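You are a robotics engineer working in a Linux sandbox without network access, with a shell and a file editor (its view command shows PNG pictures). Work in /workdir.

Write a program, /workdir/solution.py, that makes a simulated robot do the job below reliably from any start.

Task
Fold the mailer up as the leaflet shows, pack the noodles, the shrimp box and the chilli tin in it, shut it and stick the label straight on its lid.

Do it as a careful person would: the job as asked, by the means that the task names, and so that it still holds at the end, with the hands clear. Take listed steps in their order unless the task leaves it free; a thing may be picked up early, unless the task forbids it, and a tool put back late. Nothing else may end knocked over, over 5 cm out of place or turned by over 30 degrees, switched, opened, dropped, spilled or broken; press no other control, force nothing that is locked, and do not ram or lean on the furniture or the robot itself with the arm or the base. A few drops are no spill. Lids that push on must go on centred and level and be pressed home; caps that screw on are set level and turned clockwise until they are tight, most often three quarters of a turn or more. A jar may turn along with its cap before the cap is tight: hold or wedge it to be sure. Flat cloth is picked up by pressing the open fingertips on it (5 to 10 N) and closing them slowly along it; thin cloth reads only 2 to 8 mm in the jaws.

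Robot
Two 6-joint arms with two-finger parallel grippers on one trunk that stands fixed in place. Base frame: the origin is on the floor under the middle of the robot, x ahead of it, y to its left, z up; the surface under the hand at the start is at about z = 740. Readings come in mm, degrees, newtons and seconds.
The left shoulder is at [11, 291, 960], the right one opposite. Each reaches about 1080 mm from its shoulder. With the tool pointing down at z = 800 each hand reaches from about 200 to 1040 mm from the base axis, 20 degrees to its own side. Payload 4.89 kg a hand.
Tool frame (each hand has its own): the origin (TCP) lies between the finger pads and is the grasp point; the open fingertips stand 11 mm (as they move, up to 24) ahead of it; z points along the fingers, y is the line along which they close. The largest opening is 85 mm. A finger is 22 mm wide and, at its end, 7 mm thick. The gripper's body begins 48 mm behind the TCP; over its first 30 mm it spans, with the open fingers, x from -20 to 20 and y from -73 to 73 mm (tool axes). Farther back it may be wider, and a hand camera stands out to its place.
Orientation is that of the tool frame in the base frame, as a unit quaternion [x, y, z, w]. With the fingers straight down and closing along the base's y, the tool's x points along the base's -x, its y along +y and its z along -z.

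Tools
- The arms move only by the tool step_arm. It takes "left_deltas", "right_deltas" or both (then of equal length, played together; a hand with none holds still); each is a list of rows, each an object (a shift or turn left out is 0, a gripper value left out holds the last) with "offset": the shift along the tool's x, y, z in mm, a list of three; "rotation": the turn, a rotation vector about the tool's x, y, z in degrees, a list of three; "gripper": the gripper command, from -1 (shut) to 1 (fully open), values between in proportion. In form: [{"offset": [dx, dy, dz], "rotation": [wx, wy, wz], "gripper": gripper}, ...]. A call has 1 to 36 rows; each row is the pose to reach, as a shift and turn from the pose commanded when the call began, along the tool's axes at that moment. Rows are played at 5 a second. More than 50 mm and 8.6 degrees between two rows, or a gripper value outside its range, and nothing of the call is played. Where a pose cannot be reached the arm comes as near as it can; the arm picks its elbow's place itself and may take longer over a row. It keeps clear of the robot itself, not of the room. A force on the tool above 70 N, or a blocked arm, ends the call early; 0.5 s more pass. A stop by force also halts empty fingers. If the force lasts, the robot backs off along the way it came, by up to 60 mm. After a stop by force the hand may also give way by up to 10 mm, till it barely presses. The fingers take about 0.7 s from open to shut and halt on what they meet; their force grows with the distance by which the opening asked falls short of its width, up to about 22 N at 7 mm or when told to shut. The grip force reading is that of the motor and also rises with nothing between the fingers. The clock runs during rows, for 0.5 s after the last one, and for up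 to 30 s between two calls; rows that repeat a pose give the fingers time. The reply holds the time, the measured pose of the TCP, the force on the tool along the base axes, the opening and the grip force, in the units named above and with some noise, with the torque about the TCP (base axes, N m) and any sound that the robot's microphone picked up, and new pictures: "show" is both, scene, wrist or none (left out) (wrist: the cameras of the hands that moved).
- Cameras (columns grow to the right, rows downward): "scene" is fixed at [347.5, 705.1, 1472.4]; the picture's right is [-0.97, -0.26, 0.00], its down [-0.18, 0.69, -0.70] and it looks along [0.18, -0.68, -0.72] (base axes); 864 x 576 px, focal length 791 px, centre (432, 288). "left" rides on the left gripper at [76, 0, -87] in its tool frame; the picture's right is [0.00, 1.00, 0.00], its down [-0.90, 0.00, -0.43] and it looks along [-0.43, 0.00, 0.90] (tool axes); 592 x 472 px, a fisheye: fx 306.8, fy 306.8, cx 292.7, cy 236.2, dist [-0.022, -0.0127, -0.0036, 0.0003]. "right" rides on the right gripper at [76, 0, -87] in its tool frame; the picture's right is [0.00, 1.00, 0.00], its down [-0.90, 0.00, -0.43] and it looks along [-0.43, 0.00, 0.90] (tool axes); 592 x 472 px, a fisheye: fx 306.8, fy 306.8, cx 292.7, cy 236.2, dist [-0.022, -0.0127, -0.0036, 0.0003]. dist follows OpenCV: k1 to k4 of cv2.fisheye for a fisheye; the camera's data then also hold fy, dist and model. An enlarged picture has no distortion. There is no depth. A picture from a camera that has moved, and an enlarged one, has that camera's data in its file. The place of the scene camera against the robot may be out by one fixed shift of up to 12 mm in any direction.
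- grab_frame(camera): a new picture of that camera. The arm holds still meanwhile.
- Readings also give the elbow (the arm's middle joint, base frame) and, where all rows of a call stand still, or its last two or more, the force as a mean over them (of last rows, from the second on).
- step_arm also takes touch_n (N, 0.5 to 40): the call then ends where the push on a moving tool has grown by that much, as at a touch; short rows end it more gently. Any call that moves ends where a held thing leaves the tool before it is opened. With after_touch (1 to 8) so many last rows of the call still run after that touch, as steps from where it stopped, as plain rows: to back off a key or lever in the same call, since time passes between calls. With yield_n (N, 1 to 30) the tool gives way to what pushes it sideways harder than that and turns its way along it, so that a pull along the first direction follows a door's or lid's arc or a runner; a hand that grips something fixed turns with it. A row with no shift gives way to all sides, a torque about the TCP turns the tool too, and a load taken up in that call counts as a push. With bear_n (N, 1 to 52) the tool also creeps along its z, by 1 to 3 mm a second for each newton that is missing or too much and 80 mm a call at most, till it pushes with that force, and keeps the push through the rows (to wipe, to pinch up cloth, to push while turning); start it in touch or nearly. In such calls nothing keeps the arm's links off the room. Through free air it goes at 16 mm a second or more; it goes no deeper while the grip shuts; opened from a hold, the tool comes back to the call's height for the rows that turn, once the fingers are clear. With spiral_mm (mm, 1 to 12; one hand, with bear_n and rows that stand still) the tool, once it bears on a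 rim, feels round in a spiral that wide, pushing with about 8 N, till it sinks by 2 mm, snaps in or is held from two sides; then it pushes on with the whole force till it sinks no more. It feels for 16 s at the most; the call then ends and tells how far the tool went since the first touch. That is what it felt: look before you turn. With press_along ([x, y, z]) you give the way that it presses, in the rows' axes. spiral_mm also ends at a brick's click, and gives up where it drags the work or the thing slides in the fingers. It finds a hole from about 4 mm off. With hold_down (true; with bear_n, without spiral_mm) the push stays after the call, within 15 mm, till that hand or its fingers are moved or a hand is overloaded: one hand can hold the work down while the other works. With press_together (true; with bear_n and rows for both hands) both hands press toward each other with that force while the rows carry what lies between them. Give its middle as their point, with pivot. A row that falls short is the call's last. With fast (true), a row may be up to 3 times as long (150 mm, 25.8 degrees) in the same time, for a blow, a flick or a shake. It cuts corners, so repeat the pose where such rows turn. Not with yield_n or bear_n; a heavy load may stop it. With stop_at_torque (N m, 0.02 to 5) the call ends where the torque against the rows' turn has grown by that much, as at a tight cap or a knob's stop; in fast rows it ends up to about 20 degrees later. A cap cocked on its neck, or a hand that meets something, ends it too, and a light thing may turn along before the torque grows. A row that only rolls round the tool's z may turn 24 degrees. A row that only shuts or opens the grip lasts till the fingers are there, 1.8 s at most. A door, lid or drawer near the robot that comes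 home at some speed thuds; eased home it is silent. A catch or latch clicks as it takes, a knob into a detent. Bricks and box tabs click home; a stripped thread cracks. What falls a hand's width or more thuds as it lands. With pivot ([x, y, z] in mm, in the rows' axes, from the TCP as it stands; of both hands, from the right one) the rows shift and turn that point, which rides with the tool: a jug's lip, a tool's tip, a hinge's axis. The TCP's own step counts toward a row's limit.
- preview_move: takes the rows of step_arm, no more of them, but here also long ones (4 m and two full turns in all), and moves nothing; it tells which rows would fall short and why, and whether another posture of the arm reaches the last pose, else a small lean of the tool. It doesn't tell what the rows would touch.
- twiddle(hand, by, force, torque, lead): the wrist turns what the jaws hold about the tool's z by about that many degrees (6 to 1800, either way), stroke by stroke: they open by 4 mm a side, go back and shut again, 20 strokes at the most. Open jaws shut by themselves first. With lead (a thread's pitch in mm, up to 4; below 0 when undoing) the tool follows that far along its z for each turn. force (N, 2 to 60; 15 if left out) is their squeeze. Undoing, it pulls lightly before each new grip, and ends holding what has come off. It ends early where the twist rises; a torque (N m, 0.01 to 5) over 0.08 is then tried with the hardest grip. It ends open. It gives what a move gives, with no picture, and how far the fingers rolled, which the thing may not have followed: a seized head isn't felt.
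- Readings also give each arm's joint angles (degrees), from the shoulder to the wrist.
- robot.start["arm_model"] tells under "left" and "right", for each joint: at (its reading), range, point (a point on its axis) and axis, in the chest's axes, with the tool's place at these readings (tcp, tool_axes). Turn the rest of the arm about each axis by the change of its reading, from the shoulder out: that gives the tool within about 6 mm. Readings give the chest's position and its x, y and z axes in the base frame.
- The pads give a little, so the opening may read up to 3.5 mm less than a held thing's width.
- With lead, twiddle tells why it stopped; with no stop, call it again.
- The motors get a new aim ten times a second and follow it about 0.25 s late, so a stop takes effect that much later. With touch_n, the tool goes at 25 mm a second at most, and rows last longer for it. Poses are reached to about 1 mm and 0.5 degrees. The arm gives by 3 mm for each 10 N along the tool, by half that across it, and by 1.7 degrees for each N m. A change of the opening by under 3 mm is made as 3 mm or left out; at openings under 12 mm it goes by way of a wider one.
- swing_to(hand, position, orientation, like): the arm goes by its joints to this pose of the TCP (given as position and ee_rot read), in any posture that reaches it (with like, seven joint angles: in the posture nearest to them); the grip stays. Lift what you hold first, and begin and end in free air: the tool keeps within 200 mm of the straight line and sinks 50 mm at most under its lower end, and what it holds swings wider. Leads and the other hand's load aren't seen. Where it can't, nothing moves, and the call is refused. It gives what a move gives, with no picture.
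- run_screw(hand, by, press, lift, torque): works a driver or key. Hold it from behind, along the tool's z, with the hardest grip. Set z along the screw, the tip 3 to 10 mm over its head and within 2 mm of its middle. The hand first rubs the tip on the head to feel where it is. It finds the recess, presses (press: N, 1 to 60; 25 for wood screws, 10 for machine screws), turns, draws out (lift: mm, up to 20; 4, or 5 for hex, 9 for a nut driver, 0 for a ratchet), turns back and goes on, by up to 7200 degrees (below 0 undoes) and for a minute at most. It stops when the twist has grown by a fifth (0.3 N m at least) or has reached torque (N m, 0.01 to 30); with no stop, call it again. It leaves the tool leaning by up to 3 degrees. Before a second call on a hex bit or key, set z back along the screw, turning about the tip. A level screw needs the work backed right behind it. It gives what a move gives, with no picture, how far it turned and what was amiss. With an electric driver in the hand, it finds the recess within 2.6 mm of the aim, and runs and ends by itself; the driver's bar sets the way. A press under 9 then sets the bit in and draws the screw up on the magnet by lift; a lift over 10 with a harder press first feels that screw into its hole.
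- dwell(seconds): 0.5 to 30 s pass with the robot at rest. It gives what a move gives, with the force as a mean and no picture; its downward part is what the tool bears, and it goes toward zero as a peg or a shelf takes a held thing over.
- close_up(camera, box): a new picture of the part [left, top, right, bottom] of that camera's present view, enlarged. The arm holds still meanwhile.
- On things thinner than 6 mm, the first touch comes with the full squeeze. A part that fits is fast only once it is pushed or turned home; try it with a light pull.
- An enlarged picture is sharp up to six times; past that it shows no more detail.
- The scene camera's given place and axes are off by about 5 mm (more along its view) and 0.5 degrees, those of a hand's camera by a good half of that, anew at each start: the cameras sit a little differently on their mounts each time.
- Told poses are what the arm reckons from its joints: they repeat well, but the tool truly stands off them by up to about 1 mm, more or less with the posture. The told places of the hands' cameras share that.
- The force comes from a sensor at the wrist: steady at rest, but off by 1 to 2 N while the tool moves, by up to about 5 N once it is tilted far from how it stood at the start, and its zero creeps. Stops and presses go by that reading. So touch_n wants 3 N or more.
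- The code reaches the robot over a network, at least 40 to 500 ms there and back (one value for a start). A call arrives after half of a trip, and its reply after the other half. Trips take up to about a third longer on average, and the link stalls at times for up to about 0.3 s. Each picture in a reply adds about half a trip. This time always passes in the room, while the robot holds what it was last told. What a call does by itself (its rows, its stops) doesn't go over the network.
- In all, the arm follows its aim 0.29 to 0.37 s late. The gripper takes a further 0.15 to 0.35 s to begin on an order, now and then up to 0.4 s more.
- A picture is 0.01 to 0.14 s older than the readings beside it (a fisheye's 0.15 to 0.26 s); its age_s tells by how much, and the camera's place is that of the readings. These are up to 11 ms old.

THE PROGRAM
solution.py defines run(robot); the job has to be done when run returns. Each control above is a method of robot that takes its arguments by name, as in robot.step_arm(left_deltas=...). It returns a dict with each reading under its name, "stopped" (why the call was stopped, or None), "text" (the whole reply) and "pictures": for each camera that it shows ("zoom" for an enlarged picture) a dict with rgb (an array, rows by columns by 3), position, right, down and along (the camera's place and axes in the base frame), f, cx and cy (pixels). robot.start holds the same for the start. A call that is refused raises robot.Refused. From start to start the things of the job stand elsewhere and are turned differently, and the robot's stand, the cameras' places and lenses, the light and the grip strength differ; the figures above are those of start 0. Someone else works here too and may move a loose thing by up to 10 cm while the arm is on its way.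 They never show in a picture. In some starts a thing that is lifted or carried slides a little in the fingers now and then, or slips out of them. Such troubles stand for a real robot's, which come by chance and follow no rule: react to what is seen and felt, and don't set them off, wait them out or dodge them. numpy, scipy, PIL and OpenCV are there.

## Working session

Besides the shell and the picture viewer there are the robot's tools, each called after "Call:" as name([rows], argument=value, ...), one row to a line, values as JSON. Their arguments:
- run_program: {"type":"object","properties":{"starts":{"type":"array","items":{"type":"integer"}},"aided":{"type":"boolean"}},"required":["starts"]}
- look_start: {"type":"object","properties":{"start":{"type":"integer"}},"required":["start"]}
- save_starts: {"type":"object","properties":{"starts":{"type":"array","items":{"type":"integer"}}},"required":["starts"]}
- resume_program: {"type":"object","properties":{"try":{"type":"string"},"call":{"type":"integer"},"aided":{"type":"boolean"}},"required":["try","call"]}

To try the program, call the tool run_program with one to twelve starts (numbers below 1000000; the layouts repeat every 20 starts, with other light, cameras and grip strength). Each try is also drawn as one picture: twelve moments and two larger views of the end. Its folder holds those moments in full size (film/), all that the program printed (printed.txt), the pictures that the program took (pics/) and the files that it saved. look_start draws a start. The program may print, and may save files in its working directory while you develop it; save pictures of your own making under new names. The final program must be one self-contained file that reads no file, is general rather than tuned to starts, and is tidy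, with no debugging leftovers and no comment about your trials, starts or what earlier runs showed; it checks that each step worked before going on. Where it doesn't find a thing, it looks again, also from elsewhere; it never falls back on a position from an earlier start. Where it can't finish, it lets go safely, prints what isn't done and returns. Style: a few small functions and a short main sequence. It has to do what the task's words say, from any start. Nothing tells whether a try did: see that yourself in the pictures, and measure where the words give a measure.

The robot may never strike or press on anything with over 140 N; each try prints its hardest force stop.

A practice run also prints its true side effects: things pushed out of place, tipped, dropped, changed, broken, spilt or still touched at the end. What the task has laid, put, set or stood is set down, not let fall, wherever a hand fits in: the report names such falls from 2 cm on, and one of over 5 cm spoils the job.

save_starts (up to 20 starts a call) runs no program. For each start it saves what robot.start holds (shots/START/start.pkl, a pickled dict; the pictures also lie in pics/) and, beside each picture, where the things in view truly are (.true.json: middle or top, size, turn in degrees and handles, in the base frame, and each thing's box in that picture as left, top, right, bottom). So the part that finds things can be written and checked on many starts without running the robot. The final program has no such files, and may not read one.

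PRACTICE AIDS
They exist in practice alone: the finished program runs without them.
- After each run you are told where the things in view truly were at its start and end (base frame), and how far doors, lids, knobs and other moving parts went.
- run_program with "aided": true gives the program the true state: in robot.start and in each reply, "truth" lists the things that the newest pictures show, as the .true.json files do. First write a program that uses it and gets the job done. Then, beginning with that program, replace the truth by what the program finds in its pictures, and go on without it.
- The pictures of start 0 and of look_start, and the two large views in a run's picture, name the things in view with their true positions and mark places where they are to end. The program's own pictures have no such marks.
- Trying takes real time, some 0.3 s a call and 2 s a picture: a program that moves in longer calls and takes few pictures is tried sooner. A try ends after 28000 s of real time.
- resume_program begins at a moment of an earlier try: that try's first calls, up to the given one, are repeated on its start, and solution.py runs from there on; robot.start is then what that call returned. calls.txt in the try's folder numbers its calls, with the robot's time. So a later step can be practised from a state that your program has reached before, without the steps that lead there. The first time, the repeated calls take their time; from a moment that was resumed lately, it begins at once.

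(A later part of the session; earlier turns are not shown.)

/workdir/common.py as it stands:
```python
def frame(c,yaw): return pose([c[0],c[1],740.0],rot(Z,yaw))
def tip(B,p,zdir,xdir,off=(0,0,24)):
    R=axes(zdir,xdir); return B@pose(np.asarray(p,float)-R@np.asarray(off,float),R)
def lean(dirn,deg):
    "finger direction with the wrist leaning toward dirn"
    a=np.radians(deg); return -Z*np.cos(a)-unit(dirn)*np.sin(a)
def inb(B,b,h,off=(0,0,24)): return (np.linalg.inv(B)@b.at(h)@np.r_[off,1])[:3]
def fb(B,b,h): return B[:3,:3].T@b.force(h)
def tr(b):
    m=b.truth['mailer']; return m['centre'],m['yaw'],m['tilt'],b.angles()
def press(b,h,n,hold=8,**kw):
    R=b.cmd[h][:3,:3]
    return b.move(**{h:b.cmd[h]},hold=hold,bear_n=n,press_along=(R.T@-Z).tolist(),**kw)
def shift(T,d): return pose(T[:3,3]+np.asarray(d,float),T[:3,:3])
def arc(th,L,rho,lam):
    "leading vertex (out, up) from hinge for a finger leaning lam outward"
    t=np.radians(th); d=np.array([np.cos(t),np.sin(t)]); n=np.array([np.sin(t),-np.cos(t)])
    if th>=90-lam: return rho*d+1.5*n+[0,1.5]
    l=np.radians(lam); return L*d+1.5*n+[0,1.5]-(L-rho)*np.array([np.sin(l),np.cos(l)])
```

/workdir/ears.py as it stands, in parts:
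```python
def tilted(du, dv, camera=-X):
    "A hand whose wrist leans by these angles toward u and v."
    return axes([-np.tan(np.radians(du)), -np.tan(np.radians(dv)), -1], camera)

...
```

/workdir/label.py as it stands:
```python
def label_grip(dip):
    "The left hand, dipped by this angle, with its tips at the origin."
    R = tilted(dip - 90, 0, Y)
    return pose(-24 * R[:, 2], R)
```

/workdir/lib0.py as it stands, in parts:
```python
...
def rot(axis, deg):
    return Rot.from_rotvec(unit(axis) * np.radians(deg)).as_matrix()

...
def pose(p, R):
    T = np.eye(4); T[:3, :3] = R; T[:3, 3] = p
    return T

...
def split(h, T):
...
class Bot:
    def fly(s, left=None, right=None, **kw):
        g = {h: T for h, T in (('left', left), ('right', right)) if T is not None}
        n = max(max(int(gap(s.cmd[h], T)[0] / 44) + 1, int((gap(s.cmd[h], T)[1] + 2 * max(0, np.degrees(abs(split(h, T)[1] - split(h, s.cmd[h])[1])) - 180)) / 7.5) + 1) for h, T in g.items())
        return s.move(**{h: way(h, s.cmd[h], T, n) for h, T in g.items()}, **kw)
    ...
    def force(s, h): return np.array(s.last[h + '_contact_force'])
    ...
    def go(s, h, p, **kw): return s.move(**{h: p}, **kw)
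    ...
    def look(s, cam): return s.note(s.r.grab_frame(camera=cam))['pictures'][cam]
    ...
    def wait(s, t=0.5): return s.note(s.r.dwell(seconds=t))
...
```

Call:
resume_program(try="039_start0", call=309, aided=true)

```text
start 0: the program ran to its end; ended at 594 s after 40 calls; force stops 4, the hardest at 129 N; side effects: none; picture: runs/046_start0/film.png
truly, at the start (base frame, mm): mailer middle [443.0, -2.0, 741.0], turned -93.0 degrees; noodles middle [568.0, -365.0, 758.0], turned -83.0 degrees; mailer inside top [447.0, -2.0, 743.0], turned -93.0 degrees; shrimp box middle [480.0, -368.0, 758.0], turned -88.0 degrees; chilli tin middle [393.0, -381.0, 758.0], turned -85.0 degrees; label middle [519.0, 289.0, 815.0], turned -57.0 degrees; mailer left lid wing middle [644.0, 101.0, 741.0], turned to 0.0 degrees (shut 90.0, open 0.0); mailer lid middle [637.0, -14.0, 741.0], turned to -0.0 degrees (shut 90.0, open 0.0); mailer tuck flap middle [730.0, -19.0, 741.0], turned to -0.0 degrees (shut 90.0, open 0.0); mailer left back ear middle [547.0, 115.0, 741.0], turned to 0.0 degrees (shut 90.0, open 0.0); mailer back wall middle [541.0, -8.0, 741.0], turned to -0.0 degrees (shut 90.0, open 0.0); mailer right lid wing middle [630.0, -128.0, 741.0], turned to 0.0 degrees (shut 90.0, open 0.0); goods board middle [480.0, -373.0, 745.0], turned -85.0 degrees; mailer right back ear middle [532.0, -130.0, 741.0], turned to 0.0 degrees (shut 90.0, open 0.0); mailer left outer wall middle [451.0, 133.0, 741.0], turned to 0.0 degrees (shut 90.0, open 0.0); mailer left wall top middle [453.0, 172.0, 741.0], turned to 0.0 degrees (shut 90.0, open 0.0)
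truly, at the end (base frame, mm): mailer middle [342.0, 192.0, 791.0], turned -67.0 degrees; noodles middle [376.0, 185.0, 768.0], turned -67.0 degrees; mailer inside top [346.0, 194.0, 788.0], turned -67.0 degrees; shrimp box middle [393.0, 182.0, 778.0], turned -67.0 degrees; chilli tin middle [412.0, 168.0, 788.0], turned -58.0 degrees; label middle [519.0, 289.0, 815.0], turned -57.0 degrees; mailer right front ear middle [388.0, 108.0, 838.0], turned to 89.6 degrees (shut 90.0, open 0.0); mailer right wall top middle [434.0, 128.0, 833.0], turned to 90.4 degrees (shut 90.0, open 0.0); mailer right outer wall middle [409.0, 113.0, 812.0], turned to 89.6 degrees (shut 90.0, open 0.0); mailer right inner wall middle [406.0, 120.0, 812.0], turned to 89.0 degrees (shut 90.0, open 0.0); mailer front wall middle [336.0, 190.0, 861.0], turned to 91.0 degrees (shut 90.0, open 0.0); mailer right lid wing middle [520.0, 144.0, 818.0], turned to 6.6 degrees (shut 90.0, open 0.0); mailer back wall middle [403.0, 218.0, 762.0], turned to 89.1 degrees (shut 90.0, open 0.0); mailer lid middle [476.0, 250.0, 816.0], turned to -1.7 degrees (shut 90.0, open 0.0); mailer left inner wall middle [334.0, 288.0, 812.0], turned to 88.3 degrees (shut 90.0, open 0.0); mailer left wall top middle [359.0, 303.0, 833.0], turned to 91.1 degrees (shut 90.0, open 0.0)
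truly, parts that move: mailer left lid wing turns from 90 (shut) to 0 (open) degrees: 0 at the start, -23.1 to 0.2 on the way, -23 at the end; mailer lid turns from 90 (shut) to 0 (open) degrees: -0 at the start, -7.3 to 9.4 on the way, -1.7 at the end; mailer tuck flap turns from 90 (shut) to 0 (open) degrees: -0 at the start, -5.1 to 0.6 on the way, -1.2 at the end; mailer left back ear turns from 90 (shut) to 0 (open) degrees: 0 at the start, -41.6 to 168 on the way, 89.6 at the end; mailer back wall turns from 90 (shut) to 0 (open) degrees: -0 at the start, -0 to 152.4 on the way, 89.1 at the end; mailer right lid wing turns from 90 (shut) to 0 (open) degrees: 0 at the start, 0 to 7.9 on the way, 6.6 at the end; mailer right back ear turns from 90 (shut) to 0 (open) degrees: 0 at the start, -41.6 to 159.2 on the way, 89.5 at the end; mailer left outer wall turns from 90 (shut) to 0 (open) degrees: 0 at the start, 0 to 90.4 on the way, 89.6 at the end
  stopped: stopped in row 4 (left hand): the force on the tool passed its limit at 105 N (the reading
  stopped: stopped in row 4 (left hand): the force on the tool passed its limit at 94 N (the readings
pinched stopped in row 4 (left hand): the force on the too 0.0 [-1.  -1.2 -0.2] [459.2 290.5 861.2] ([519.0, 289.0, 815.0], -57.0, 0, [814.0, 816.0]) ([342.0, 196.0, 791.0], -68.0)
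pulled  0.0 [-0.9 -1.7  1.8] [462.8 292.7 849. ] ([519.0, 289.0, 815.0], -57.0, 0, [814.0, 816.0]) ([341.0, 193.0, 790.0], -67.0)
target [439.6 -42.3 818. ]
over  0.0 [0. 0. 0.] [414.8  -4.2 914.4] ([519.0, 289.0, 815.0], -57.0, 0, [814.0, 816.0]) ([342.0, 192.0, 791.0], -67.0)
50  0.0 [-10.2  -2.9  29.7] [410.4  -6.1 894.7] ([519.0, 289.0, 815.0], -57.0, 0, [814.0, 816.0]) ([342.0, 192.0, 791.0], -67.0)
42  0.0 [-9.2  0.8 34.6] [407.1  -4.5 887.7] ([519.0, 289.0, 815.0], -57.0, 0, [814.0, 816.0]) ([342.0, 192.0, 791.0], -67.0)
30  0.0 [-5.   7.4 31.3] [399.4  -2.6 874.5] ([519.0, 289.0, 815.0], -57.0, 0, [814.0, 816.0]) ([342.0, 192.0, 791.0], -67.0)
15  0.0 [-0.3  3.1 40.8] [394.1  -3.5 862.7] ([519.0, 289.0, 815.0], -57.0, 0, [814.0, 816.0]) ([342.0, 192.0, 791.0], -67.0)
5  0.0 [-3.5 -0.9 48.2] [391.1  -2.8 855.6] ([519.0, 289.0, 815.0], -57.0, 0, [814.0, 816.0]) ([342.0, 192.0, 791.0], -67.0)
1  0.0 [-4.7 -2.4 50.6] [390.6  -2.2 852.7] ([519.0, 289.0, 815.0], -57.0, 0, [814.0, 816.0]) ([342.0, 192.0, 791.0], -67.0)
steep  0.0 [-23.2   1.7   0.4] [409.5  -3.2 852.1] ([519.0, 289.0, 815.0], -57.0, 0, [814.0, 816.0]) ([342.0, 192.0, 791.0], -67.0)
open  12.4 [-25.1   4.2   0.4] [408.4  -3.3 852.1] ([519.0, 289.0, 815.0], -57.0, 0, [814.0, 816.0]) ([342.0, 192.0, 791.0], -67.0)
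('back', 20)  12.8 [-20.2   1.7 -10.4] [407.   -2.2 855.9] ([519.0, 289.0, 815.0], -57.0, 0, [814.0, 816.0]) ([342.0, 192.0, 791.0], -67.0)
('back', 35)  14.0 [-9.4 -4.1 -6.4] [407.1  -3.9 872.1] ([519.0, 289.0, 815.0], -57.0, 0, [814.0, 816.0]) ([342.0, 192.0, 791.0], -67.0)
('back', 60)  14.0 [  0.6  -0.5 -34. ] [401.8  -0.5 884. ] ([519.0, 289.0, 815.0], -57.0, 0, [814.0, 816.0]) ([342.0, 192.0, 791.0], -67.0)
away  14.0 [ -4.8 -17.6   0.7] [372.3  52.9 959.8] ([519.0, 289.0, 815.0], -57.0, 0, [814.0, 816.0]) ([342.0, 192.0, 791.0], -67.0)
```

View /workdir/runs/046_start0/film.png

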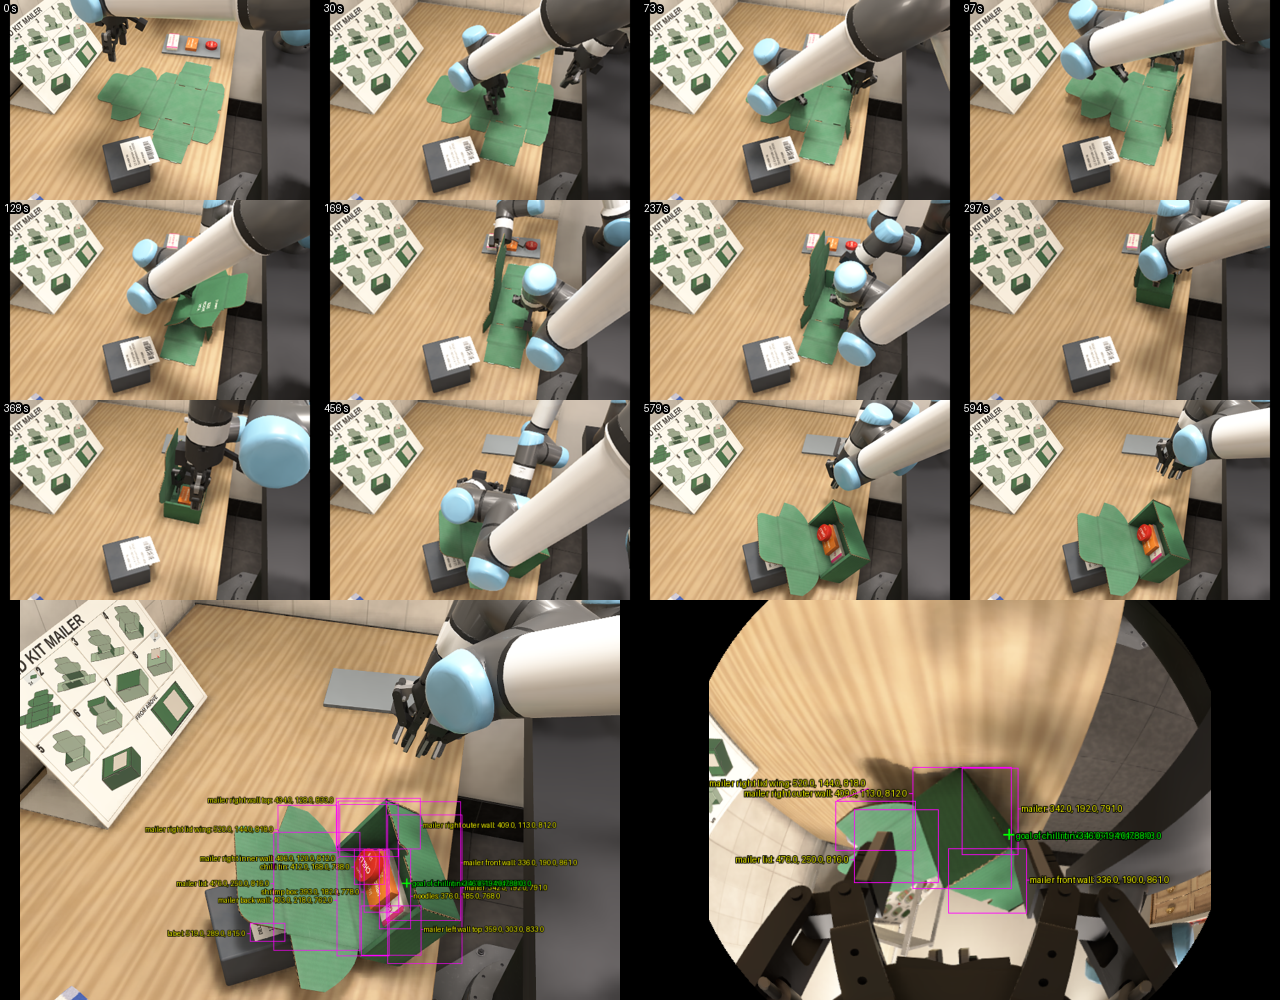

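```bash
cd /workdir; wc -l runs/03[2-9]_start0/calls.txt runs/046_start0/calls.txt; head -3 runs/035_start0/calls.txt runs/039_start0/calls.txt runs/046_start0/calls.txt; cat exp_sides.py; tail -45 runs/034_start0/solution.py
```

```text
  173 runs/032_start0/calls.txt
  214 runs/033_start0/calls.txt
  212 runs/034_start0/calls.txt
  234 runs/035_start0/calls.txt
  286 runs/036_start0/calls.txt
  296 runs/037_start0/calls.txt
  299 runs/038_start0/calls.txt
  309 runs/039_start0/calls.txt
  349 runs/046_start0/calls.txt
 2372 total
==> runs/035_start0/calls.txt <==
1 3.6 s step_arm
2 4.9 s step_arm
3 7.3 s step_arm

==> runs/039_start0/calls.txt <==
1 3.6 s step_arm
2 4.9 s step_arm
3 7.3 s step_arm

==> runs/046_start0/calls.txt <==
1 3.6 s step_arm
2 4.9 s step_arm
3 7.3 s step_arm
def run(robot):
    b=Bot(robot)
    B=frame((410.2,-4),-2.0); R1=leaning(X+Y,35,-Y)
    def P(t,R,spot,c=0): return B@against('tuck flap',{'back wall':t},spot,R,(spot[0],83),c)
    for t in (152,157,162):
        b.move(left=P(t,R1,(117,-10)),hold=3,step=4); show(b,B,t)
    b.move(left=[P(t,mix(R1,leaning(X+Y*.5,55,-Y),(150-t)/40),(117,-10)) for t in range(150,79,-5)])
    b.move(left=shift(b.cmd['left'],B[:3,:3]@[60,40,80])); rise(b,'right',120)
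    B=true_box(b,('left','right','scene')); A={'front wall':81.7,**b.angles()}
    G=B@front_grip('left',45,A['front wall'],30); over(b,'left',shift(G,-70*G[:3,2])); pinch(b,'left',G)
    W={'front wall':88,'back wall':85}
    for s in (-1,1):
        h,g=side_name(s),side_name(-s)
        grip=front_grip(g,-45*s,W['front wall'],30)
        if s>0:
            pinch(b,g,B@front_grip(g,-45*s,91,30)); let_go(b,h)
            B=shift(B,(0,-100,0))
        b.go(g,shift(B@grip,-Z),step=20)
        fold_ear(b,B,s,1,W,-6); fold_ear(b,B,s,-1,W,-20)
        raise_side(b,B,s,grip)
        if s<0: nudge_lid(b,B,s)
        show(b,B,'raised')
        roll_side(b,B,s)
        W={'front wall':89,'back wall':91}
    let_go(b,'right'); true_box(b,('left','right','scene'))
def roll_side(b, B, s):
    h, g = side_name(s), side_name(-s)
    at = lambda *a: B @ roll_pose(s, *a)
    b.go(h, at(90, 45), step=15); b.go(h, at(90, 45), grip=85, hold=1); show(b, B, 'opened')
    R = tilted(-30, 0); C = B @ pose(np.array([22, s * 94.7, 28]) - 24 * R[:, 2], R)
    b.go(h, [at(90, p) for p in range(60, 136, 15)] + [C]); show(b, B, 'rolled')
    b.go(g, shift(B @ front_grip(g, -s * 45, 92, 30), -Z))
    for i in range(3):
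        b.go(h, C, grip=22, hold=2); show(b, B, 'loose')
        press(b, h, 18, hold=6); show(b, B, 'bear')
        r = b.go(h, b.cmd[h], grip=0, hold=2); show(b, B, 'shut')
        if 'click' in r['text']: break
        r = press(b, h, 45, hold=10); show(b, B, 'press')
        if 'click' in r['text']: break
    else: raise RuntimeError('no click')
    b.go(h, shift(b.at(h), Z), grip=40, hold=2); rise(b, h, 80); show(b, B, 'up')

def show(b, B, t, cams=('scene',)):
    snd = [l for l in b.last['text'].split('\n') if 'heard' in l]; b.truth = {}
    for c in cams: b.look(c)
    sh = lambda k: ''.join(w[0] for w in k.split()[:-1]).upper() + k.split()[-1]
    print(t, *snd, 'L', inb(B, b, 'left'), fb(B, b, 'left'), 'R', inb(B, b, 'right'), fb(B, b, 'right'), ' '.join(f'{sh(k)}={v}' for k, v in b.angles().items() if 'wall' in k and abs(v) > 5))
def run(robot):
    b=Bot(robot); rise(b,'left',60)
    b.fly(left=pose([380,260,1050],DOWN))
    b.go('right',shift(b.cmd['right'],(30,80,0)),step=20)
    let_go(b,'right')
    b.go('right',high(b.cmd['right'],1000))
    b.fly(right=pose([400,-370,1000],axes(-Z,-Y)),grip=72)
    B=true_box(b,('left','right','scene')); T=dict(b.truth)
    floor=3
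    for n in ('noodles','shrimp box','chilli tin'):
        t=T[n]; L,W,H=t['size']; yaw=t['yaw']+90
        R=rot(Z,yaw)@axes(-Z,-Y); top=t['foot_top_z'][1]
        G=pose(np.array([*t['centre'][:2],top-10+21]),R)
        b.fly(right=high(G,860),grip=72); b.go('right',G,step=30)
        b.go('right',G,grip=W-8,hold=3); print(n,b.last['right_grip_width'],b.last['right_grasp_force'],b.force('right'))
        Rb=tilted(-5,0,-Y); at=lambda h,u=-1,v=0:B@pose(np.array([u,v,h+H-10])-21*Rb[:,2],Rb)
        b.go('right',[high(G,880),at(110,-35,-300),at(110,-35),at(85),at(floor+25)]); print(fb(B,b,'right'))
        r=b.go('right',at(floor+2),touch_n=4,step=4,show='both'); print(r['stopped'],inb(B,b,'right',(0,0,21)),fb(B,b,'right'))
        b.go('right',b.cmd['right'],grip=W+6,hold=2); print(fb(B,b,'right'))
        b.go('right',[at(85),at(110,-35)])
        floor+=H
        true_box(b,('right','scene')); print({k:(v['centre'],v['yaw'],v['tilt']) for k,v in b.truth.items() if k in ('noodles','shrimp box','chilli tin')})
        b.go('right',at(110,-35,-300))
```

```bash
cd /workdir && cat > exp.py <<'EOF'
def lab(b,t,cams=('left',)):
    b.truth={}; snd=[x for x in b.last['text'].split('\n') if 'heard' in x]; st=b.last.get('stopped')
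    for c in cams: b.look(c)
    l=b.truth.get('label'); f=b.truth.get('mailer')
    print(t,*snd,(st or '')[:50],b.last['left_grip_width'],b.force('left')-F0[0],b.at('left')[:3,3],l and (l['centre'],l['yaw'],l['tilt'],l['foot_top_z']),f and (f['centre'],f['yaw']))
F0=[0]
def run(robot):
    b=Bot(robot)
    L=pose([519,289,815],rot(Z,-57+90))
    def at(L,r,dip,v=35,d=(0,0,0)):
        G=label_grip(dip); return L@shift(G,np.array([-15.3,v,0])-r*G[:3,2]+d)
    b.fly(left=at(L,60,30,35,(0,0,10)),grip=30)
    b.go('left',[at(L,30,30),at(L,11,30)],step=15,hold=2); F0[0]=b.force('left')
    b.go('left',at(L,11,30),grip=0,hold=3); lab(b,'pinched')
    b.go('left',at(L,11,30,35,(1,-2,14)),step=2); lab(b,'pulled')
    b.go('left',at(L,11,30,35,(1,-2,80)),step=15)
    M=pose([637,-14,743.2],rot(Z,-3)); print('target',M[:3,3])
    up=lambda H: at(M,11,40,35,(61.3-np.sqrt(61.3**2-min(H,49)**2),0,H))
    b.fly(left=up(140)); b.go('left',up(70)); b.wait(1); F0[0]=b.force('left'); lab(b,'over',('left','scene'))
    for H in (54,46,30,15,5,1):
        b.go('left',up(H),step=5,hold=1); lab(b,H)
    b.go('left',[at(M,11,d,35,(0,0,1)) for d in np.linspace(40,75,7)],hold=1); lab(b,'steep',('left','scene'))
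    b.go('left',b.cmd['left'],grip=14,hold=3); lab(b,'open',('left','scene'))
    for r in (20,35,60):
        b.go('left',at(M,r,75,35,(0,0,1)),step=5,hold=1); lab(b,('back',r))
    b.go('left',shift(b.cmd['left'],(-30,60,60))); b.wait(2); lab(b,'away',('left','scene'))
EOF
./mk.sh common.py model.py ears.py side.py lid.py label.py exp.py
```

```text
(no output)
```

Call:
run_program(starts=[0], aided=true)

```text
start 0: the program ran to its end; ended at 50 s after 40 calls; force stops 0; side effects: kit label is still touched; picture: runs/047_start0/film.png
truly, at the start (base frame, mm): mailer middle [443.0, -2.0, 741.0], turned -93.0 degrees; noodles middle [568.0, -365.0, 758.0], turned -83.0 degrees; mailer inside top [447.0, -2.0, 743.0], turned -93.0 degrees; shrimp box middle [480.0, -368.0, 758.0], turned -88.0 degrees; chilli tin middle [393.0, -381.0, 758.0], turned -85.0 degrees; label middle [519.0, 289.0, 815.0], turned -57.0 degrees; mailer left lid wing middle [644.0, 101.0, 741.0], turned to 0.0 degrees (shut 90.0, open 0.0); mailer lid middle [637.0, -14.0, 741.0], turned to -0.0 degrees (shut 90.0, open 0.0); mailer tuck flap middle [730.0, -19.0, 741.0], turned to -0.0 degrees (shut 90.0, open 0.0); mailer left back ear middle [547.0, 115.0, 741.0], turned to 0.0 degrees (shut 90.0, open 0.0); mailer back wall middle [541.0, -8.0, 741.0], turned to -0.0 degrees (shut 90.0, open 0.0); mailer right lid wing middle [630.0, -128.0, 741.0], turned to 0.0 degrees (shut 90.0, open 0.0); goods board middle [480.0, -373.0, 745.0], turned -85.0 degrees; mailer right back ear middle [532.0, -130.0, 741.0], turned to 0.0 degrees (shut 90.0, open 0.0); mailer left outer wall middle [451.0, 133.0, 741.0], turned to 0.0 degrees (shut 90.0, open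 0.0); mailer left wall top middle [453.0, 172.0, 741.0], turned to 0.0 degrees (shut 90.0, open 0.0)
truly, at the end (base frame, mm): mailer middle [416.0, 24.0, 786.0], turned -81.0 degrees; noodles middle [568.0, -365.0, 758.0], turned -83.0 degrees; mailer inside top [419.0, 24.0, 789.0], turned -81.0 degrees; shrimp box middle [480.0, -368.0, 758.0], turned -88.0 degrees; chilli tin middle [393.0, -381.0, 758.0], turned -85.0 degrees; label middle [599.0, 53.0, 858.0], turned -81.0 degrees; mailer lid middle [597.0, 53.0, 852.0], turned to 0.0 degrees (shut 90.0, open 0.0); mailer left lid wing middle [579.0, 166.0, 852.0], turned to 0.0 degrees (shut 90.0, open 0.0); mailer back wall middle [507.0, 38.0, 819.0], turned to 0.1 degrees (shut 90.0, open 0.0); mailer tuck flap middle [683.0, 66.0, 883.0], turned to 0.0 degrees (shut 90.0, open 0.0); mailer left back ear middle [487.0, 159.0, 819.0], turned to 0.0 degrees (shut 90.0, open 0.0); mailer right lid wing middle [615.0, -60.0, 852.0], turned to 0.0 degrees (shut 90.0, open 0.0); mailer right back ear middle [525.0, -83.0, 819.0], turned to 0.0 degrees (shut 90.0, open 0.0); mailer left outer wall middle [395.0, 157.0, 786.0], turned to -0.0 degrees (shut 90.0, open 0.0); mailer left wall top middle [389.0, 196.0, 786.0], turned to -0.0 degrees (shut 90.0, open 0.0); label feeder middle [549.0, 309.0, 777.0], turned -56.0 degrees
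truly, parts that move: mailer left lid wing turns from 90 (shut) to 0 (open) degrees: 0 at the start, 0 to 0 on the way, 0 at the end; mailer lid turns from 90 (shut) to 0 (open) degrees: -0 at the start, -0 to -0 on the way, 0 at the end; mailer tuck flap turns from 90 (shut) to 0 (open) degrees: -0 at the start, -0 to -0 on the way, 0 at the end; mailer left back ear turns from 90 (shut) to 0 (open) degrees: 0 at the start, 0 to 0 on the way, 0 at the end; mailer back wall turns from 90 (shut) to 0 (open) degrees: -0 at the start, -0 to 0.1 on the way, 0.1 at the end; mailer right lid wing turns from 90 (shut) to 0 (open) degrees: 0 at the start, 0 to 0 on the way, 0 at the end; mailer right back ear turns from 90 (shut) to 0 (open) degrees: 0 at the start, 0 to 0 on the way, 0 at the end; mailer left outer wall turns from 90 (shut) to 0 (open) degrees: 0 at the start, 0 to 0 on the way, -0 at the end
pinched  0.4 [0.9 0.9 1.9] [461.9 293.6 832.8] ([520.0, 290.0, 823.0], -57.0, 0, [814.0, 831.0]) ([443.0, -2.0, 741.0], -93.0)
pulled  0.4 [-0.1  0.4  0. ] [464.2 292.8 847. ] ([522.0, 288.0, 830.0], -57.0, 15, [815.0, 845.0]) ([443.0, -2.0, 741.0], -93.0)
target [637.  -14.  743.2]
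over  0.4 [0. 0. 0.] [620.7  22.  835.8] ([652.0, -14.0, 798.0], -98.0, 52, [759.0, 837.0]) ([443.0, -2.0, 741.0], -93.0)
54  0.4 [ 0.3 -0.2 -0.3] [621.4  22.1 819.4] ([652.0, -14.0, 782.0], -98.0, 52, [743.0, 821.0]) ([443.0, -2.0, 741.0], -93.0)
46  0.4 [ 0.1  0.  -0.1] [617.8  22.1 811.8] ([651.0, -14.0, 777.0], -95.0, 46, [743.0, 810.0]) ([443.0, -2.0, 741.0], -93.0)
30  0.4 [-0.1  0.3 -0.3] [605.   22.7 795.7] ([643.0, -14.0, 768.0], -94.0, 29, [743.0, 793.0]) ([443.0, -2.0, 741.0], -93.0)
15  0.4 [-0.3  0.1  0. ] [598.8  23.1 780.7] ([639.0, -14.0, 760.0], -93.0, 16, [743.0, 778.0]) ([443.0, -2.0, 741.0], -93.0)
5  0.4 [-0.1  0.2 -0.2] [597.3  23.7 770.2] ([638.0, -13.0, 755.0], -93.0, 7, [743.0, 767.0]) ([443.0, -2.0, 741.0], -93.0)
1  0.4 [-0.2  0.  -0.2] [597.3  23.8 766.8] ([638.0, -13.0, 754.0], -93.0, 0, [744.0, 764.0]) ([443.0, -2.0, 742.0], -93.0)
steep  0.4 [ 0.5 -1.9 -1.4] [614.8  22.5 777.6] ([638.0, -14.0, 758.0], -93.0, 0, [743.0, 773.0]) ([443.0, -3.0, 742.0], -93.0)
open  14.0 [ 0.5 -1.6 -1. ] [614.8  22.4 777.6] ([636.0, -14.0, 757.0], -93.0, 0, [743.0, 771.0]) ([441.0, -3.0, 741.0], -93.0)
('back', 20)  14.0 [ 0.9 -1.9 -1.5] [612.4  23.1 786. ] ([630.0, -13.0, 764.0], -92.0, 1, [749.0, 779.0]) ([435.0, -4.0, 744.0], -93.0)
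('back', 35)  14.0 [ 0.6 -1.5 -1.9] [608.5  23.2 801.1] ([626.0, -13.0, 778.0], -92.0, 4, [762.0, 794.0]) ([431.0, -5.0, 751.0], -92.0)
('back', 60)  14.0 [ 0.4 -1.8 -1.7] [602.   22.8 824.6] ([621.0, -13.0, 801.0], -92.0, 8, [784.0, 818.0]) ([429.0, -5.0, 761.0], -92.0)
away  14.0 [ 0.4 -2.3 -1.1] [571.9  82.9 885. ] ([599.0, 53.0, 858.0], -81.0, 20, [838.0, 879.0]) ([416.0, 24.0, 786.0], -81.0)
```

```bash
cd /workdir; sed -n 20,30p runs/047_start0/calls.txt; cat > exp.py <<'EOF'
def lab(b,t,cams=('left',)):
    b.truth={}; snd=[x for x in b.last['text'].split('\n') if 'heard' in x]; st=b.last.get('stopped')
    for c in cams: b.look(c)
    l=b.truth.get('label'); f=b.truth.get('mailer')
    print(t,*snd,(st or '')[:50],b.last['left_grip_width'],b.force('left')-F0[0],b.at('left')[:3,3],l and (l['centre'],l['yaw'],l['tilt'],l['foot_top_z']),f and (f['centre'],f['yaw']))
F0=[0]
def run(robot):
    b=Bot(robot); F0[0]=b.force('left')
    def at(L,r,dip,v=35,d=(0,0,0)):
        G=label_grip(dip); return L@shift(G,np.array([-15.3,v,0])-r*G[:3,2]+d)
    M=pose([637,-14,743.2],rot(Z,-3))
    R=tilted(0,-35,-Y)
    P=lambda u,v,h,R=R: M@pose(np.array([u,v,h])-24*R[:,2],R)
    b.fly(right=P(5,-40,100),grip=0); b.go('right',P(5,-5,15)); b.go('right',P(5,-5,0),touch_n=4,step=3); press(b,'right',12,hold_down=True); lab(b,'held')
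    b.go('left',[at(M,11,d,35,(0,0,1)) for d in np.linspace(40,55,3)],hold=1)
    b.go('left',b.cmd['left'],grip=12,hold=3); lab(b,'open')
    for r in (13,15,18,22,28,40,60):
        b.go('left',at(M,r,55,35,(0,0,1)),step=2,hold=1); lab(b,('back',r))
    b.go('left',shift(b.cmd['left'],(-30,120,100))); b.wait(2); lab(b,'away',('left','scene'))
    b.go('right',P(5,-5,25))
    R=tilted(0,-10,-Y)
    for u,v in ((-31,31),(-31,0),(-31,-31)):
        b.go('right',P(u,v,25,R)); b.go('right',P(u,v,0,R),touch_n=8,step=3); b.go('right',P(u,v,25,R)); lab(b,('pressed',u,v),('right',))
    b.go('right',P(0,-100,150,R)); b.wait(3); lab(b,'end',('right','scene'))
EOF
./mk.sh common.py model.py ears.py side.py lid.py label.py exp.py
```

```text
20 28.8 s grab_frame
21 30.6 s step_arm
22 30.9 s grab_frame
23 32.3 s step_arm
24 32.6 s grab_frame
25 35.2 s step_arm
26 35.5 s grab_frame
27 35.9 s grab_frame
28 38.1 s step_arm
29 38.4 s grab_frame
30 38.8 s grab_frame
```

Call:
resume_program(try="047_start0", call=23, aided=true)

```text
start 0: the program ran to its end; ended at 92 s after 43 calls; force stops 0; side effects: none; picture: runs/048_start0/film.png
truly, at the start (base frame, mm): mailer middle [443.0, -2.0, 741.0], turned -93.0 degrees; noodles middle [568.0, -365.0, 758.0], turned -83.0 degrees; mailer inside top [447.0, -2.0, 743.0], turned -93.0 degrees; shrimp box middle [480.0, -368.0, 758.0], turned -88.0 degrees; chilli tin middle [393.0, -381.0, 758.0], turned -85.0 degrees; label middle [519.0, 289.0, 815.0], turned -57.0 degrees; mailer left lid wing middle [644.0, 101.0, 741.0], turned to 0.0 degrees (shut 90.0, open 0.0); mailer lid middle [637.0, -14.0, 741.0], turned to -0.0 degrees (shut 90.0, open 0.0); mailer tuck flap middle [730.0, -19.0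, 741.0], turned to -0.0 degrees (shut 90.0, open 0.0); mailer left back ear middle [547.0, 115.0, 741.0], turned to 0.0 degrees (shut 90.0, open 0.0); mailer back wall middle [541.0, -8.0, 741.0], turned to -0.0 degrees (shut 90.0, open 0.0); mailer right lid wing middle [630.0, -128.0, 741.0], turned to 0.0 degrees (shut 90.0, open 0.0); goods board middle [480.0, -373.0, 745.0], turned -85.0 degrees; mailer right back ear middle [532.0, -130.0, 741.0], turned to 0.0 degrees (shut 90.0, open 0.0); mailer left outer wall middle [451.0, 133.0, 741.0], turned to 0.0 degrees (shut 90.0, open 0.0); mailer left wall top middle [453.0, 172.0, 741.0], turned to 0.0 degrees (shut 90.0, open 0.0)
truly, at the end (base frame, mm): mailer middle [443.0, -3.0, 742.0], turned -93.0 degrees; noodles middle [568.0, -365.0, 758.0], turned -83.0 degrees; mailer inside top [447.0, -3.0, 743.0], turned -93.0 degrees; shrimp box middle [480.0, -368.0, 758.0], turned -88.0 degrees; label middle [638.0, -14.0, 743.0], turned -93.0 degrees; mailer left back ear middle [546.0, 114.0, 742.0], turned to 0.0 degrees (shut 90.0, open 0.0); mailer right lid wing middle [630.0, -129.0, 742.0], turned to 0.0 degrees (shut 90.0, open 0.0); mailer left outer wall middle [451.0, 132.0, 742.0], turned to 0.0 degrees (shut 90.0, open 0.0); mailer left wall top middle [453.0, 172.0, 742.0], turned to -0.0 degrees (shut 90.0, open 0.0); mailer left lid wing middle [644.0, 100.0, 742.0], turned to 0.0 degrees (shut 90.0, open 0.0); mailer right back ear middle [532.0, -131.0, 742.0], turned to 0.0 degrees (shut 90.0, open 0.0); mailer lid middle [637.0, -14.0, 741.0], turned to 0.0 degrees (shut 90.0, open 0.0); mailer left inner wall middle [455.0, 211.0, 742.0], turned to -0.0 degrees (shut 90.0, open 0.0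); label feeder middle [549.0, 309.0, 777.0], turned -56.0 degrees; mailer tuck flap middle [729.0, -20.0, 742.0], turned to 0.1 degrees (shut 90.0, open 0.0); mailer back wall middle [541.0, -9.0, 742.0], turned to -0.0 degrees (shut 90.0, open 0.0)
truly, parts that move: mailer left lid wing turns from 90 (shut) to 0 (open) degrees: 0 at the start, 0 to 0 on the way, 0 at the end; mailer lid turns from 90 (shut) to 0 (open) degrees: -0 at the start, -0 to -0 on the way, 0 at the end; mailer tuck flap turns from 90 (shut) to 0 (open) degrees: -0 at the start, -0 to 0.1 on the way, 0.1 at the end; mailer left back ear turns from 90 (shut) to 0 (open) degrees: 0 at the start, 0 to 0 on the way, 0 at the end; mailer back wall turns from 90 (shut) to 0 (open) degrees: -0 at the start, -0 to -0 on the way, -0 at the end; mailer right lid wing turns from 90 (shut) to 0 (open) degrees: 0 at the start, 0 to 0 on the way, 0 at the end; mailer right back ear turns from 90 (shut) to 0 (open) degrees: 0 at the start, 0 to 0 on the way, 0 at the end; mailer left outer wall turns from 90 (shut) to 0 (open) degrees: 0 at the start, 0 to 0 on the way, 0 at the end
held  0.4 [ 1.   0.  -0.6] [596.6  23.6 766.3] ([637.0, -13.0, 753.0], -93.0, 0, [743.0, 763.0]) ([442.0, -2.0, 742.0], -93.0)
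open  12.0 [ 0.6 -0.8 -0.2] [603.   22.4 772.3] ([638.0, -14.0, 754.0], -93.0, 0, [743.0, 764.0]) ([443.0, -3.0, 742.0], -93.0)
('back', 13)  12.0 [ 0.7 -0.4 -0.6] [601.7  22.1 773.6] ([638.0, -14.0, 753.0], -93.0, 0, [743.0, 764.0]) ([443.0, -3.0, 742.0], -93.0)
('back', 15)  12.0 [ 0.8 -0.5 -0.6] [600.4  23.  775.9] ([638.0, -14.0, 754.0], -93.0, 0, [743.0, 764.0]) ([443.0, -3.0, 742.0], -93.0)
('back', 18)  12.0 [ 0.5 -0.8 -0.7] [598.9  22.6 778.3] ([638.0, -14.0, 754.0], -93.0, 0, [743.0, 764.0]) ([443.0, -3.0, 742.0], -93.0)
('back', 22)  12.0 [ 0.7 -1.1 -0.6] [596.3  23.1 781.7] ([638.0, -14.0, 754.0], -93.0, 0, [743.0, 764.0]) ([443.0, -3.0, 742.0], -93.0)
('back', 28)  12.0 [-0.2 -1.1  0.6] [593.2  23.6 786.7] ([638.0, -14.0, 753.0], -93.0, 0, [743.0, 764.0]) ([443.0, -3.0, 742.0], -93.0)
('back', 40)  12.0 [ 0.5 -1.2 -0.8] [586.2  23.6 796.3] ([638.0, -14.0, 744.0], -93.0, 0, [743.0, 745.0]) ([443.0, -3.0, 742.0], -93.0)
('back', 60)  12.0 [ 0.5 -0.7 -0.9] [575.1  23.6 812.2] ([638.0, -14.0, 744.0], -93.0, 0, [743.0, 745.0]) ([443.0, -3.0, 742.0], -93.0)
away  12.0 [ 0.6 -0.7 -0.6] [544.6 143.3 913. ] ([638.0, -14.0, 744.0], -93.0, 0, [743.0, 745.0]) ([443.0, -3.0, 742.0], -93.0)
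('pressed', -31, 31)  12.0 [ 0.5 -0.9 -0.5] [545.1 143.8 912.9] ([638.0, -14.0, 743.0], -93.0, 0, [743.0, 744.0]) ([443.0, -3.0, 742.0], -93.0)
('pressed', -31, 0)  12.0 [ 0.2 -1.1 -0.5] [545.1 143.9 913. ] ([638.0, -14.0, 743.0], -93.0, 0, [743.0, 744.0]) ([443.0, -3.0, 742.0], -93.0)
('pressed', -31, -31)  12.0 [ 0.4 -0.8 -0.8] [545.1 143.9 913. ] ([638.0, -14.0, 743.0], -93.0, 0, [743.0, 744.0]) ([443.0, -3.0, 742.0], -93.0)
end  12.0 [ 0.3 -0.9 -0.5] [545.1 143.7 913. ] ([638.0, -14.0, 743.0], -93.0, 0, [743.0, 744.0]) ([443.0, -3.0, 742.0], -93.0)
```

```bash
cd /workdir; python3 mont.py tmp/m.png 5 400 $(for i in $(seq 0 19); do echo shots/$i/pics/000_scene.png; done); cat vis.py; cat mont.py
```

```text
import numpy as np, cv2, json
def load(path):
    p=json.load(open(path.replace('.png','.json')))
    p={k:(np.array(v) if isinstance(v,list) else v) for k,v in p.items()}
    p['rgb']=cv2.imread(path)[:,:,::-1].copy()
    return p
def project(p,X):
    X=np.asarray(X,float); d=X-p['position']
    x,y,z=d@p['right'],d@p['down'],d@p['along']
    if p.get('model')=='fisheye':
        r=np.hypot(x,y)+1e-9; th=np.arctan2(r,z); k=p['dist']
        td=th*(1+k[0]*th**2+k[1]*th**4+k[2]*th**6+k[3]*th**8)
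        return np.stack([p['cx']+p['f']*td*x/r,p['cy']+p['fy']*td*y/r],-1)
    z=np.where(z>1,z,1e-3)
    return np.stack([p['cx']+p['f']*x/z,p['cy']+p['f']*y/z],-1)
def ortho(p,c,yaw,us,vs,z,res):
    u=np.arange(us[1],us[0],-res); v=np.arange(vs[1],vs[0],-res)
    U,V=np.meshgrid(u,v,indexing='ij'); a=np.radians(yaw)
    X=np.stack([c[0]+U*np.cos(a)-V*np.sin(a),c[1]+U*np.sin(a)+V*np.cos(a),np.full(U.shape,z)],-1)
    m=project(p,X).astype(np.float32)
    return cv2.remap(p['rgb'],m[...,0],m[...,1],cv2.INTER_CUBIC)
def grid(im,us,vs,res,step=20):
    im=im.copy()
    for u in range(int(np.ceil(us[0]/step))*step,int(us[1]),step):
        y=int(round((us[1]-u)/res)); ov=im.copy(); cv2.line(ov,(0,y),(im.shape[1],y),(255,255,255),1); im=cv2.addWeighted(ov,.25,im,.75,0); cv2.putText(im,str(u),(0,y),0,.4,(0,0,255),1)
    for v in range(int(np.ceil(vs[0]/step))*step,int(vs[1]),step):
        x=int(round((vs[1]-v)/res)); ov=im.copy(); cv2.line(ov,(x,0),(x,im.shape[0]),(255,255,255),1); im=cv2.addWeighted(ov,.25,im,.75,0); cv2.putText(im,str(v),(x,12),0,.4,(0,0,255),1)
    return im
import sys,cv2,numpy as np
out,cols,w=sys.argv[1],int(sys.argv[2]),int(sys.argv[3])
ims=[cv2.imread(f) for f in sys.argv[4:]]
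ims=[cv2.resize(i,(w,int(w*i.shape[0]/i.shape[1])),interpolation=cv2.INTER_AREA) for i in ims]
H=max(i.shape[0] for i in ims); ims=[cv2.copyMakeBorder(i,0,H-i.shape[0],0,0,0) for i in ims]
while len(ims)%cols: ims.append(ims[0]*0)
cv2.imwrite(out,np.vstack([np.hstack(ims[i:i+cols]) for i in range(0,len(ims),cols)]))
```

View /workdir/tmp/m.png

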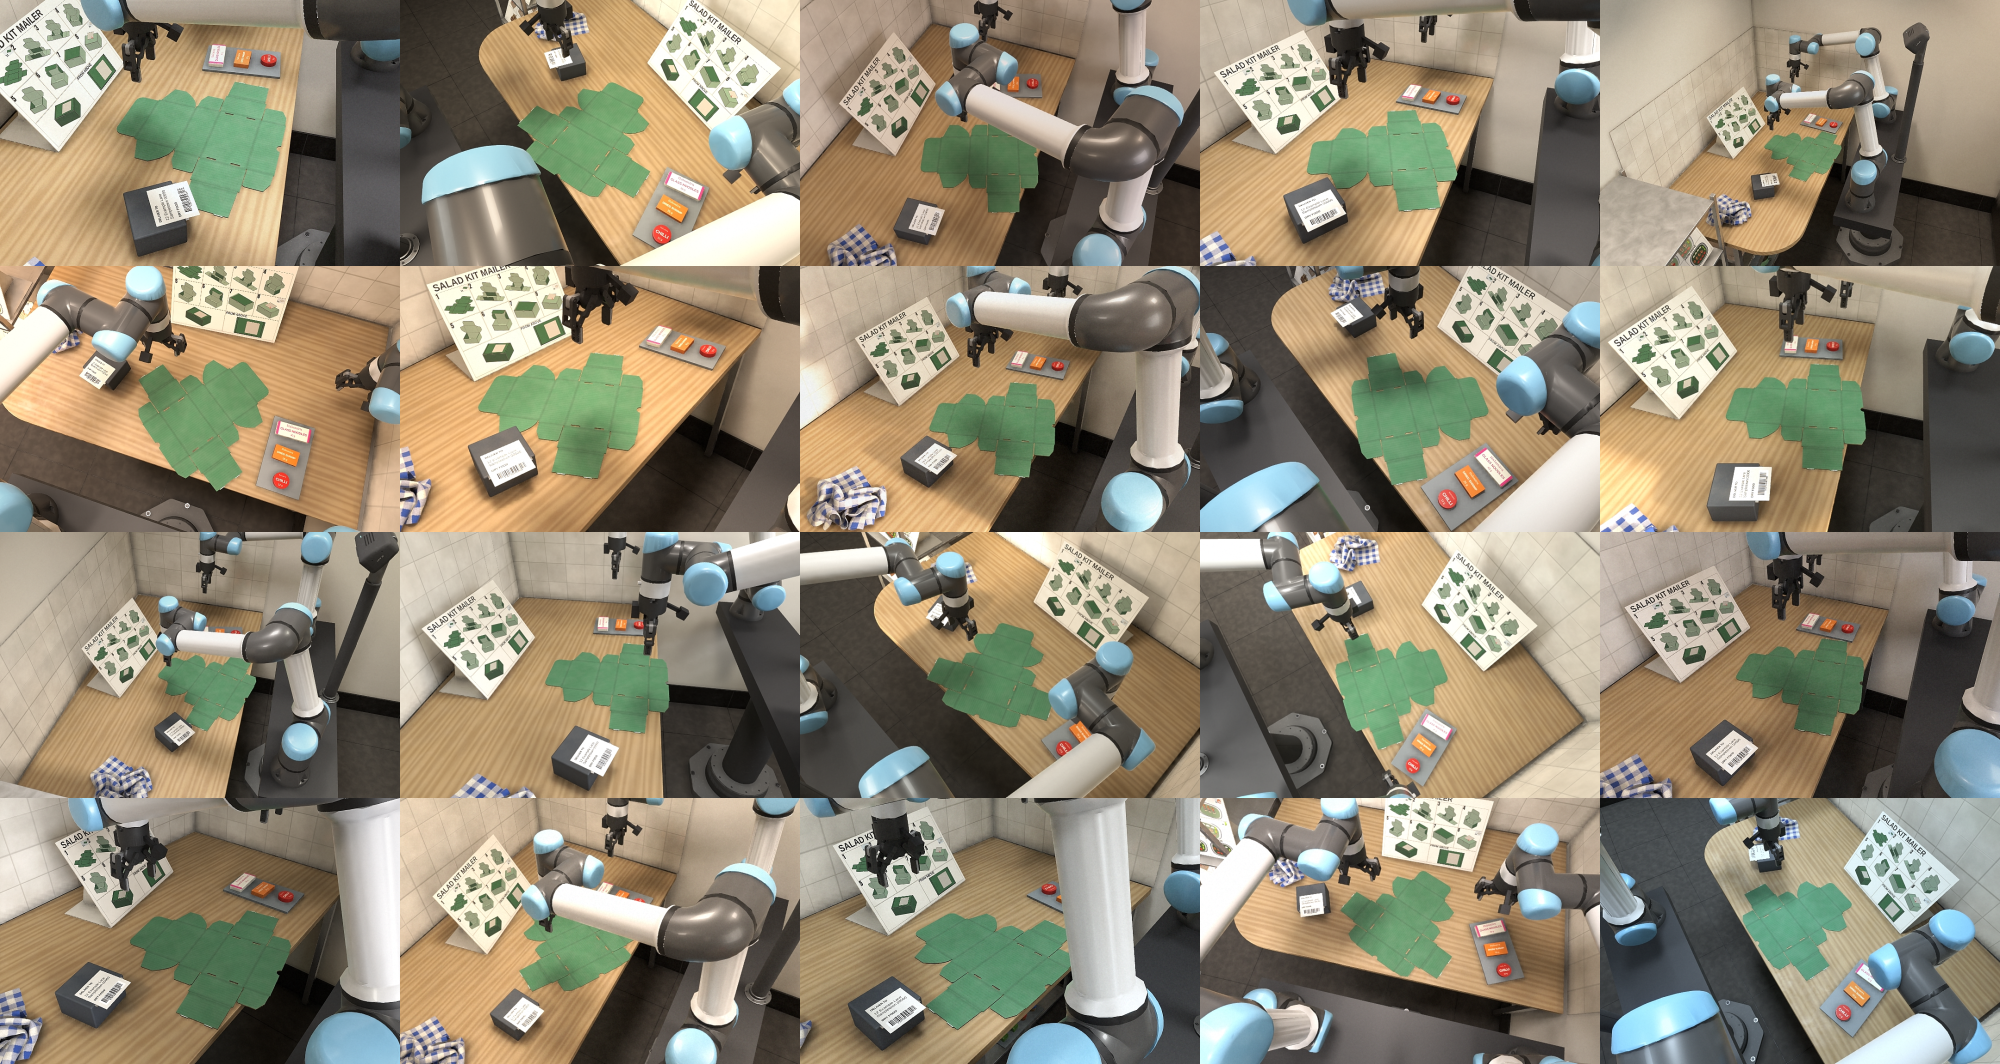

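```bash
cd /workdir && python3 - <<'EOF'
import cv2,numpy as np
c={0:(95,80),1:(735,100),5:(255,60+266),6:(545,330),7:(940,355),8:(1465,357),9:(1710,333),13:(1490,640),18:(1465,853),19:(1890,910),12:(1110,635),3:(1320,108)}
out=[]
for k,(x,y) in c.items():
    im=cv2.imread(f'shots/{k}/pics/000_scene.png'); x=(x%400)*2.16; y=(y%266)*2.16
    cr=cv2.getRectSubPix(im,(120,120),(x,y)); out.append(cv2.resize(cr,(300,300),interpolation=cv2.INTER_CUBIC))
cv2.imwrite('tmp/m.png',np.vstack([np.hstack(out[:6]),np.hstack(out[6:])]))
EOF
```

```text
(no output)
```

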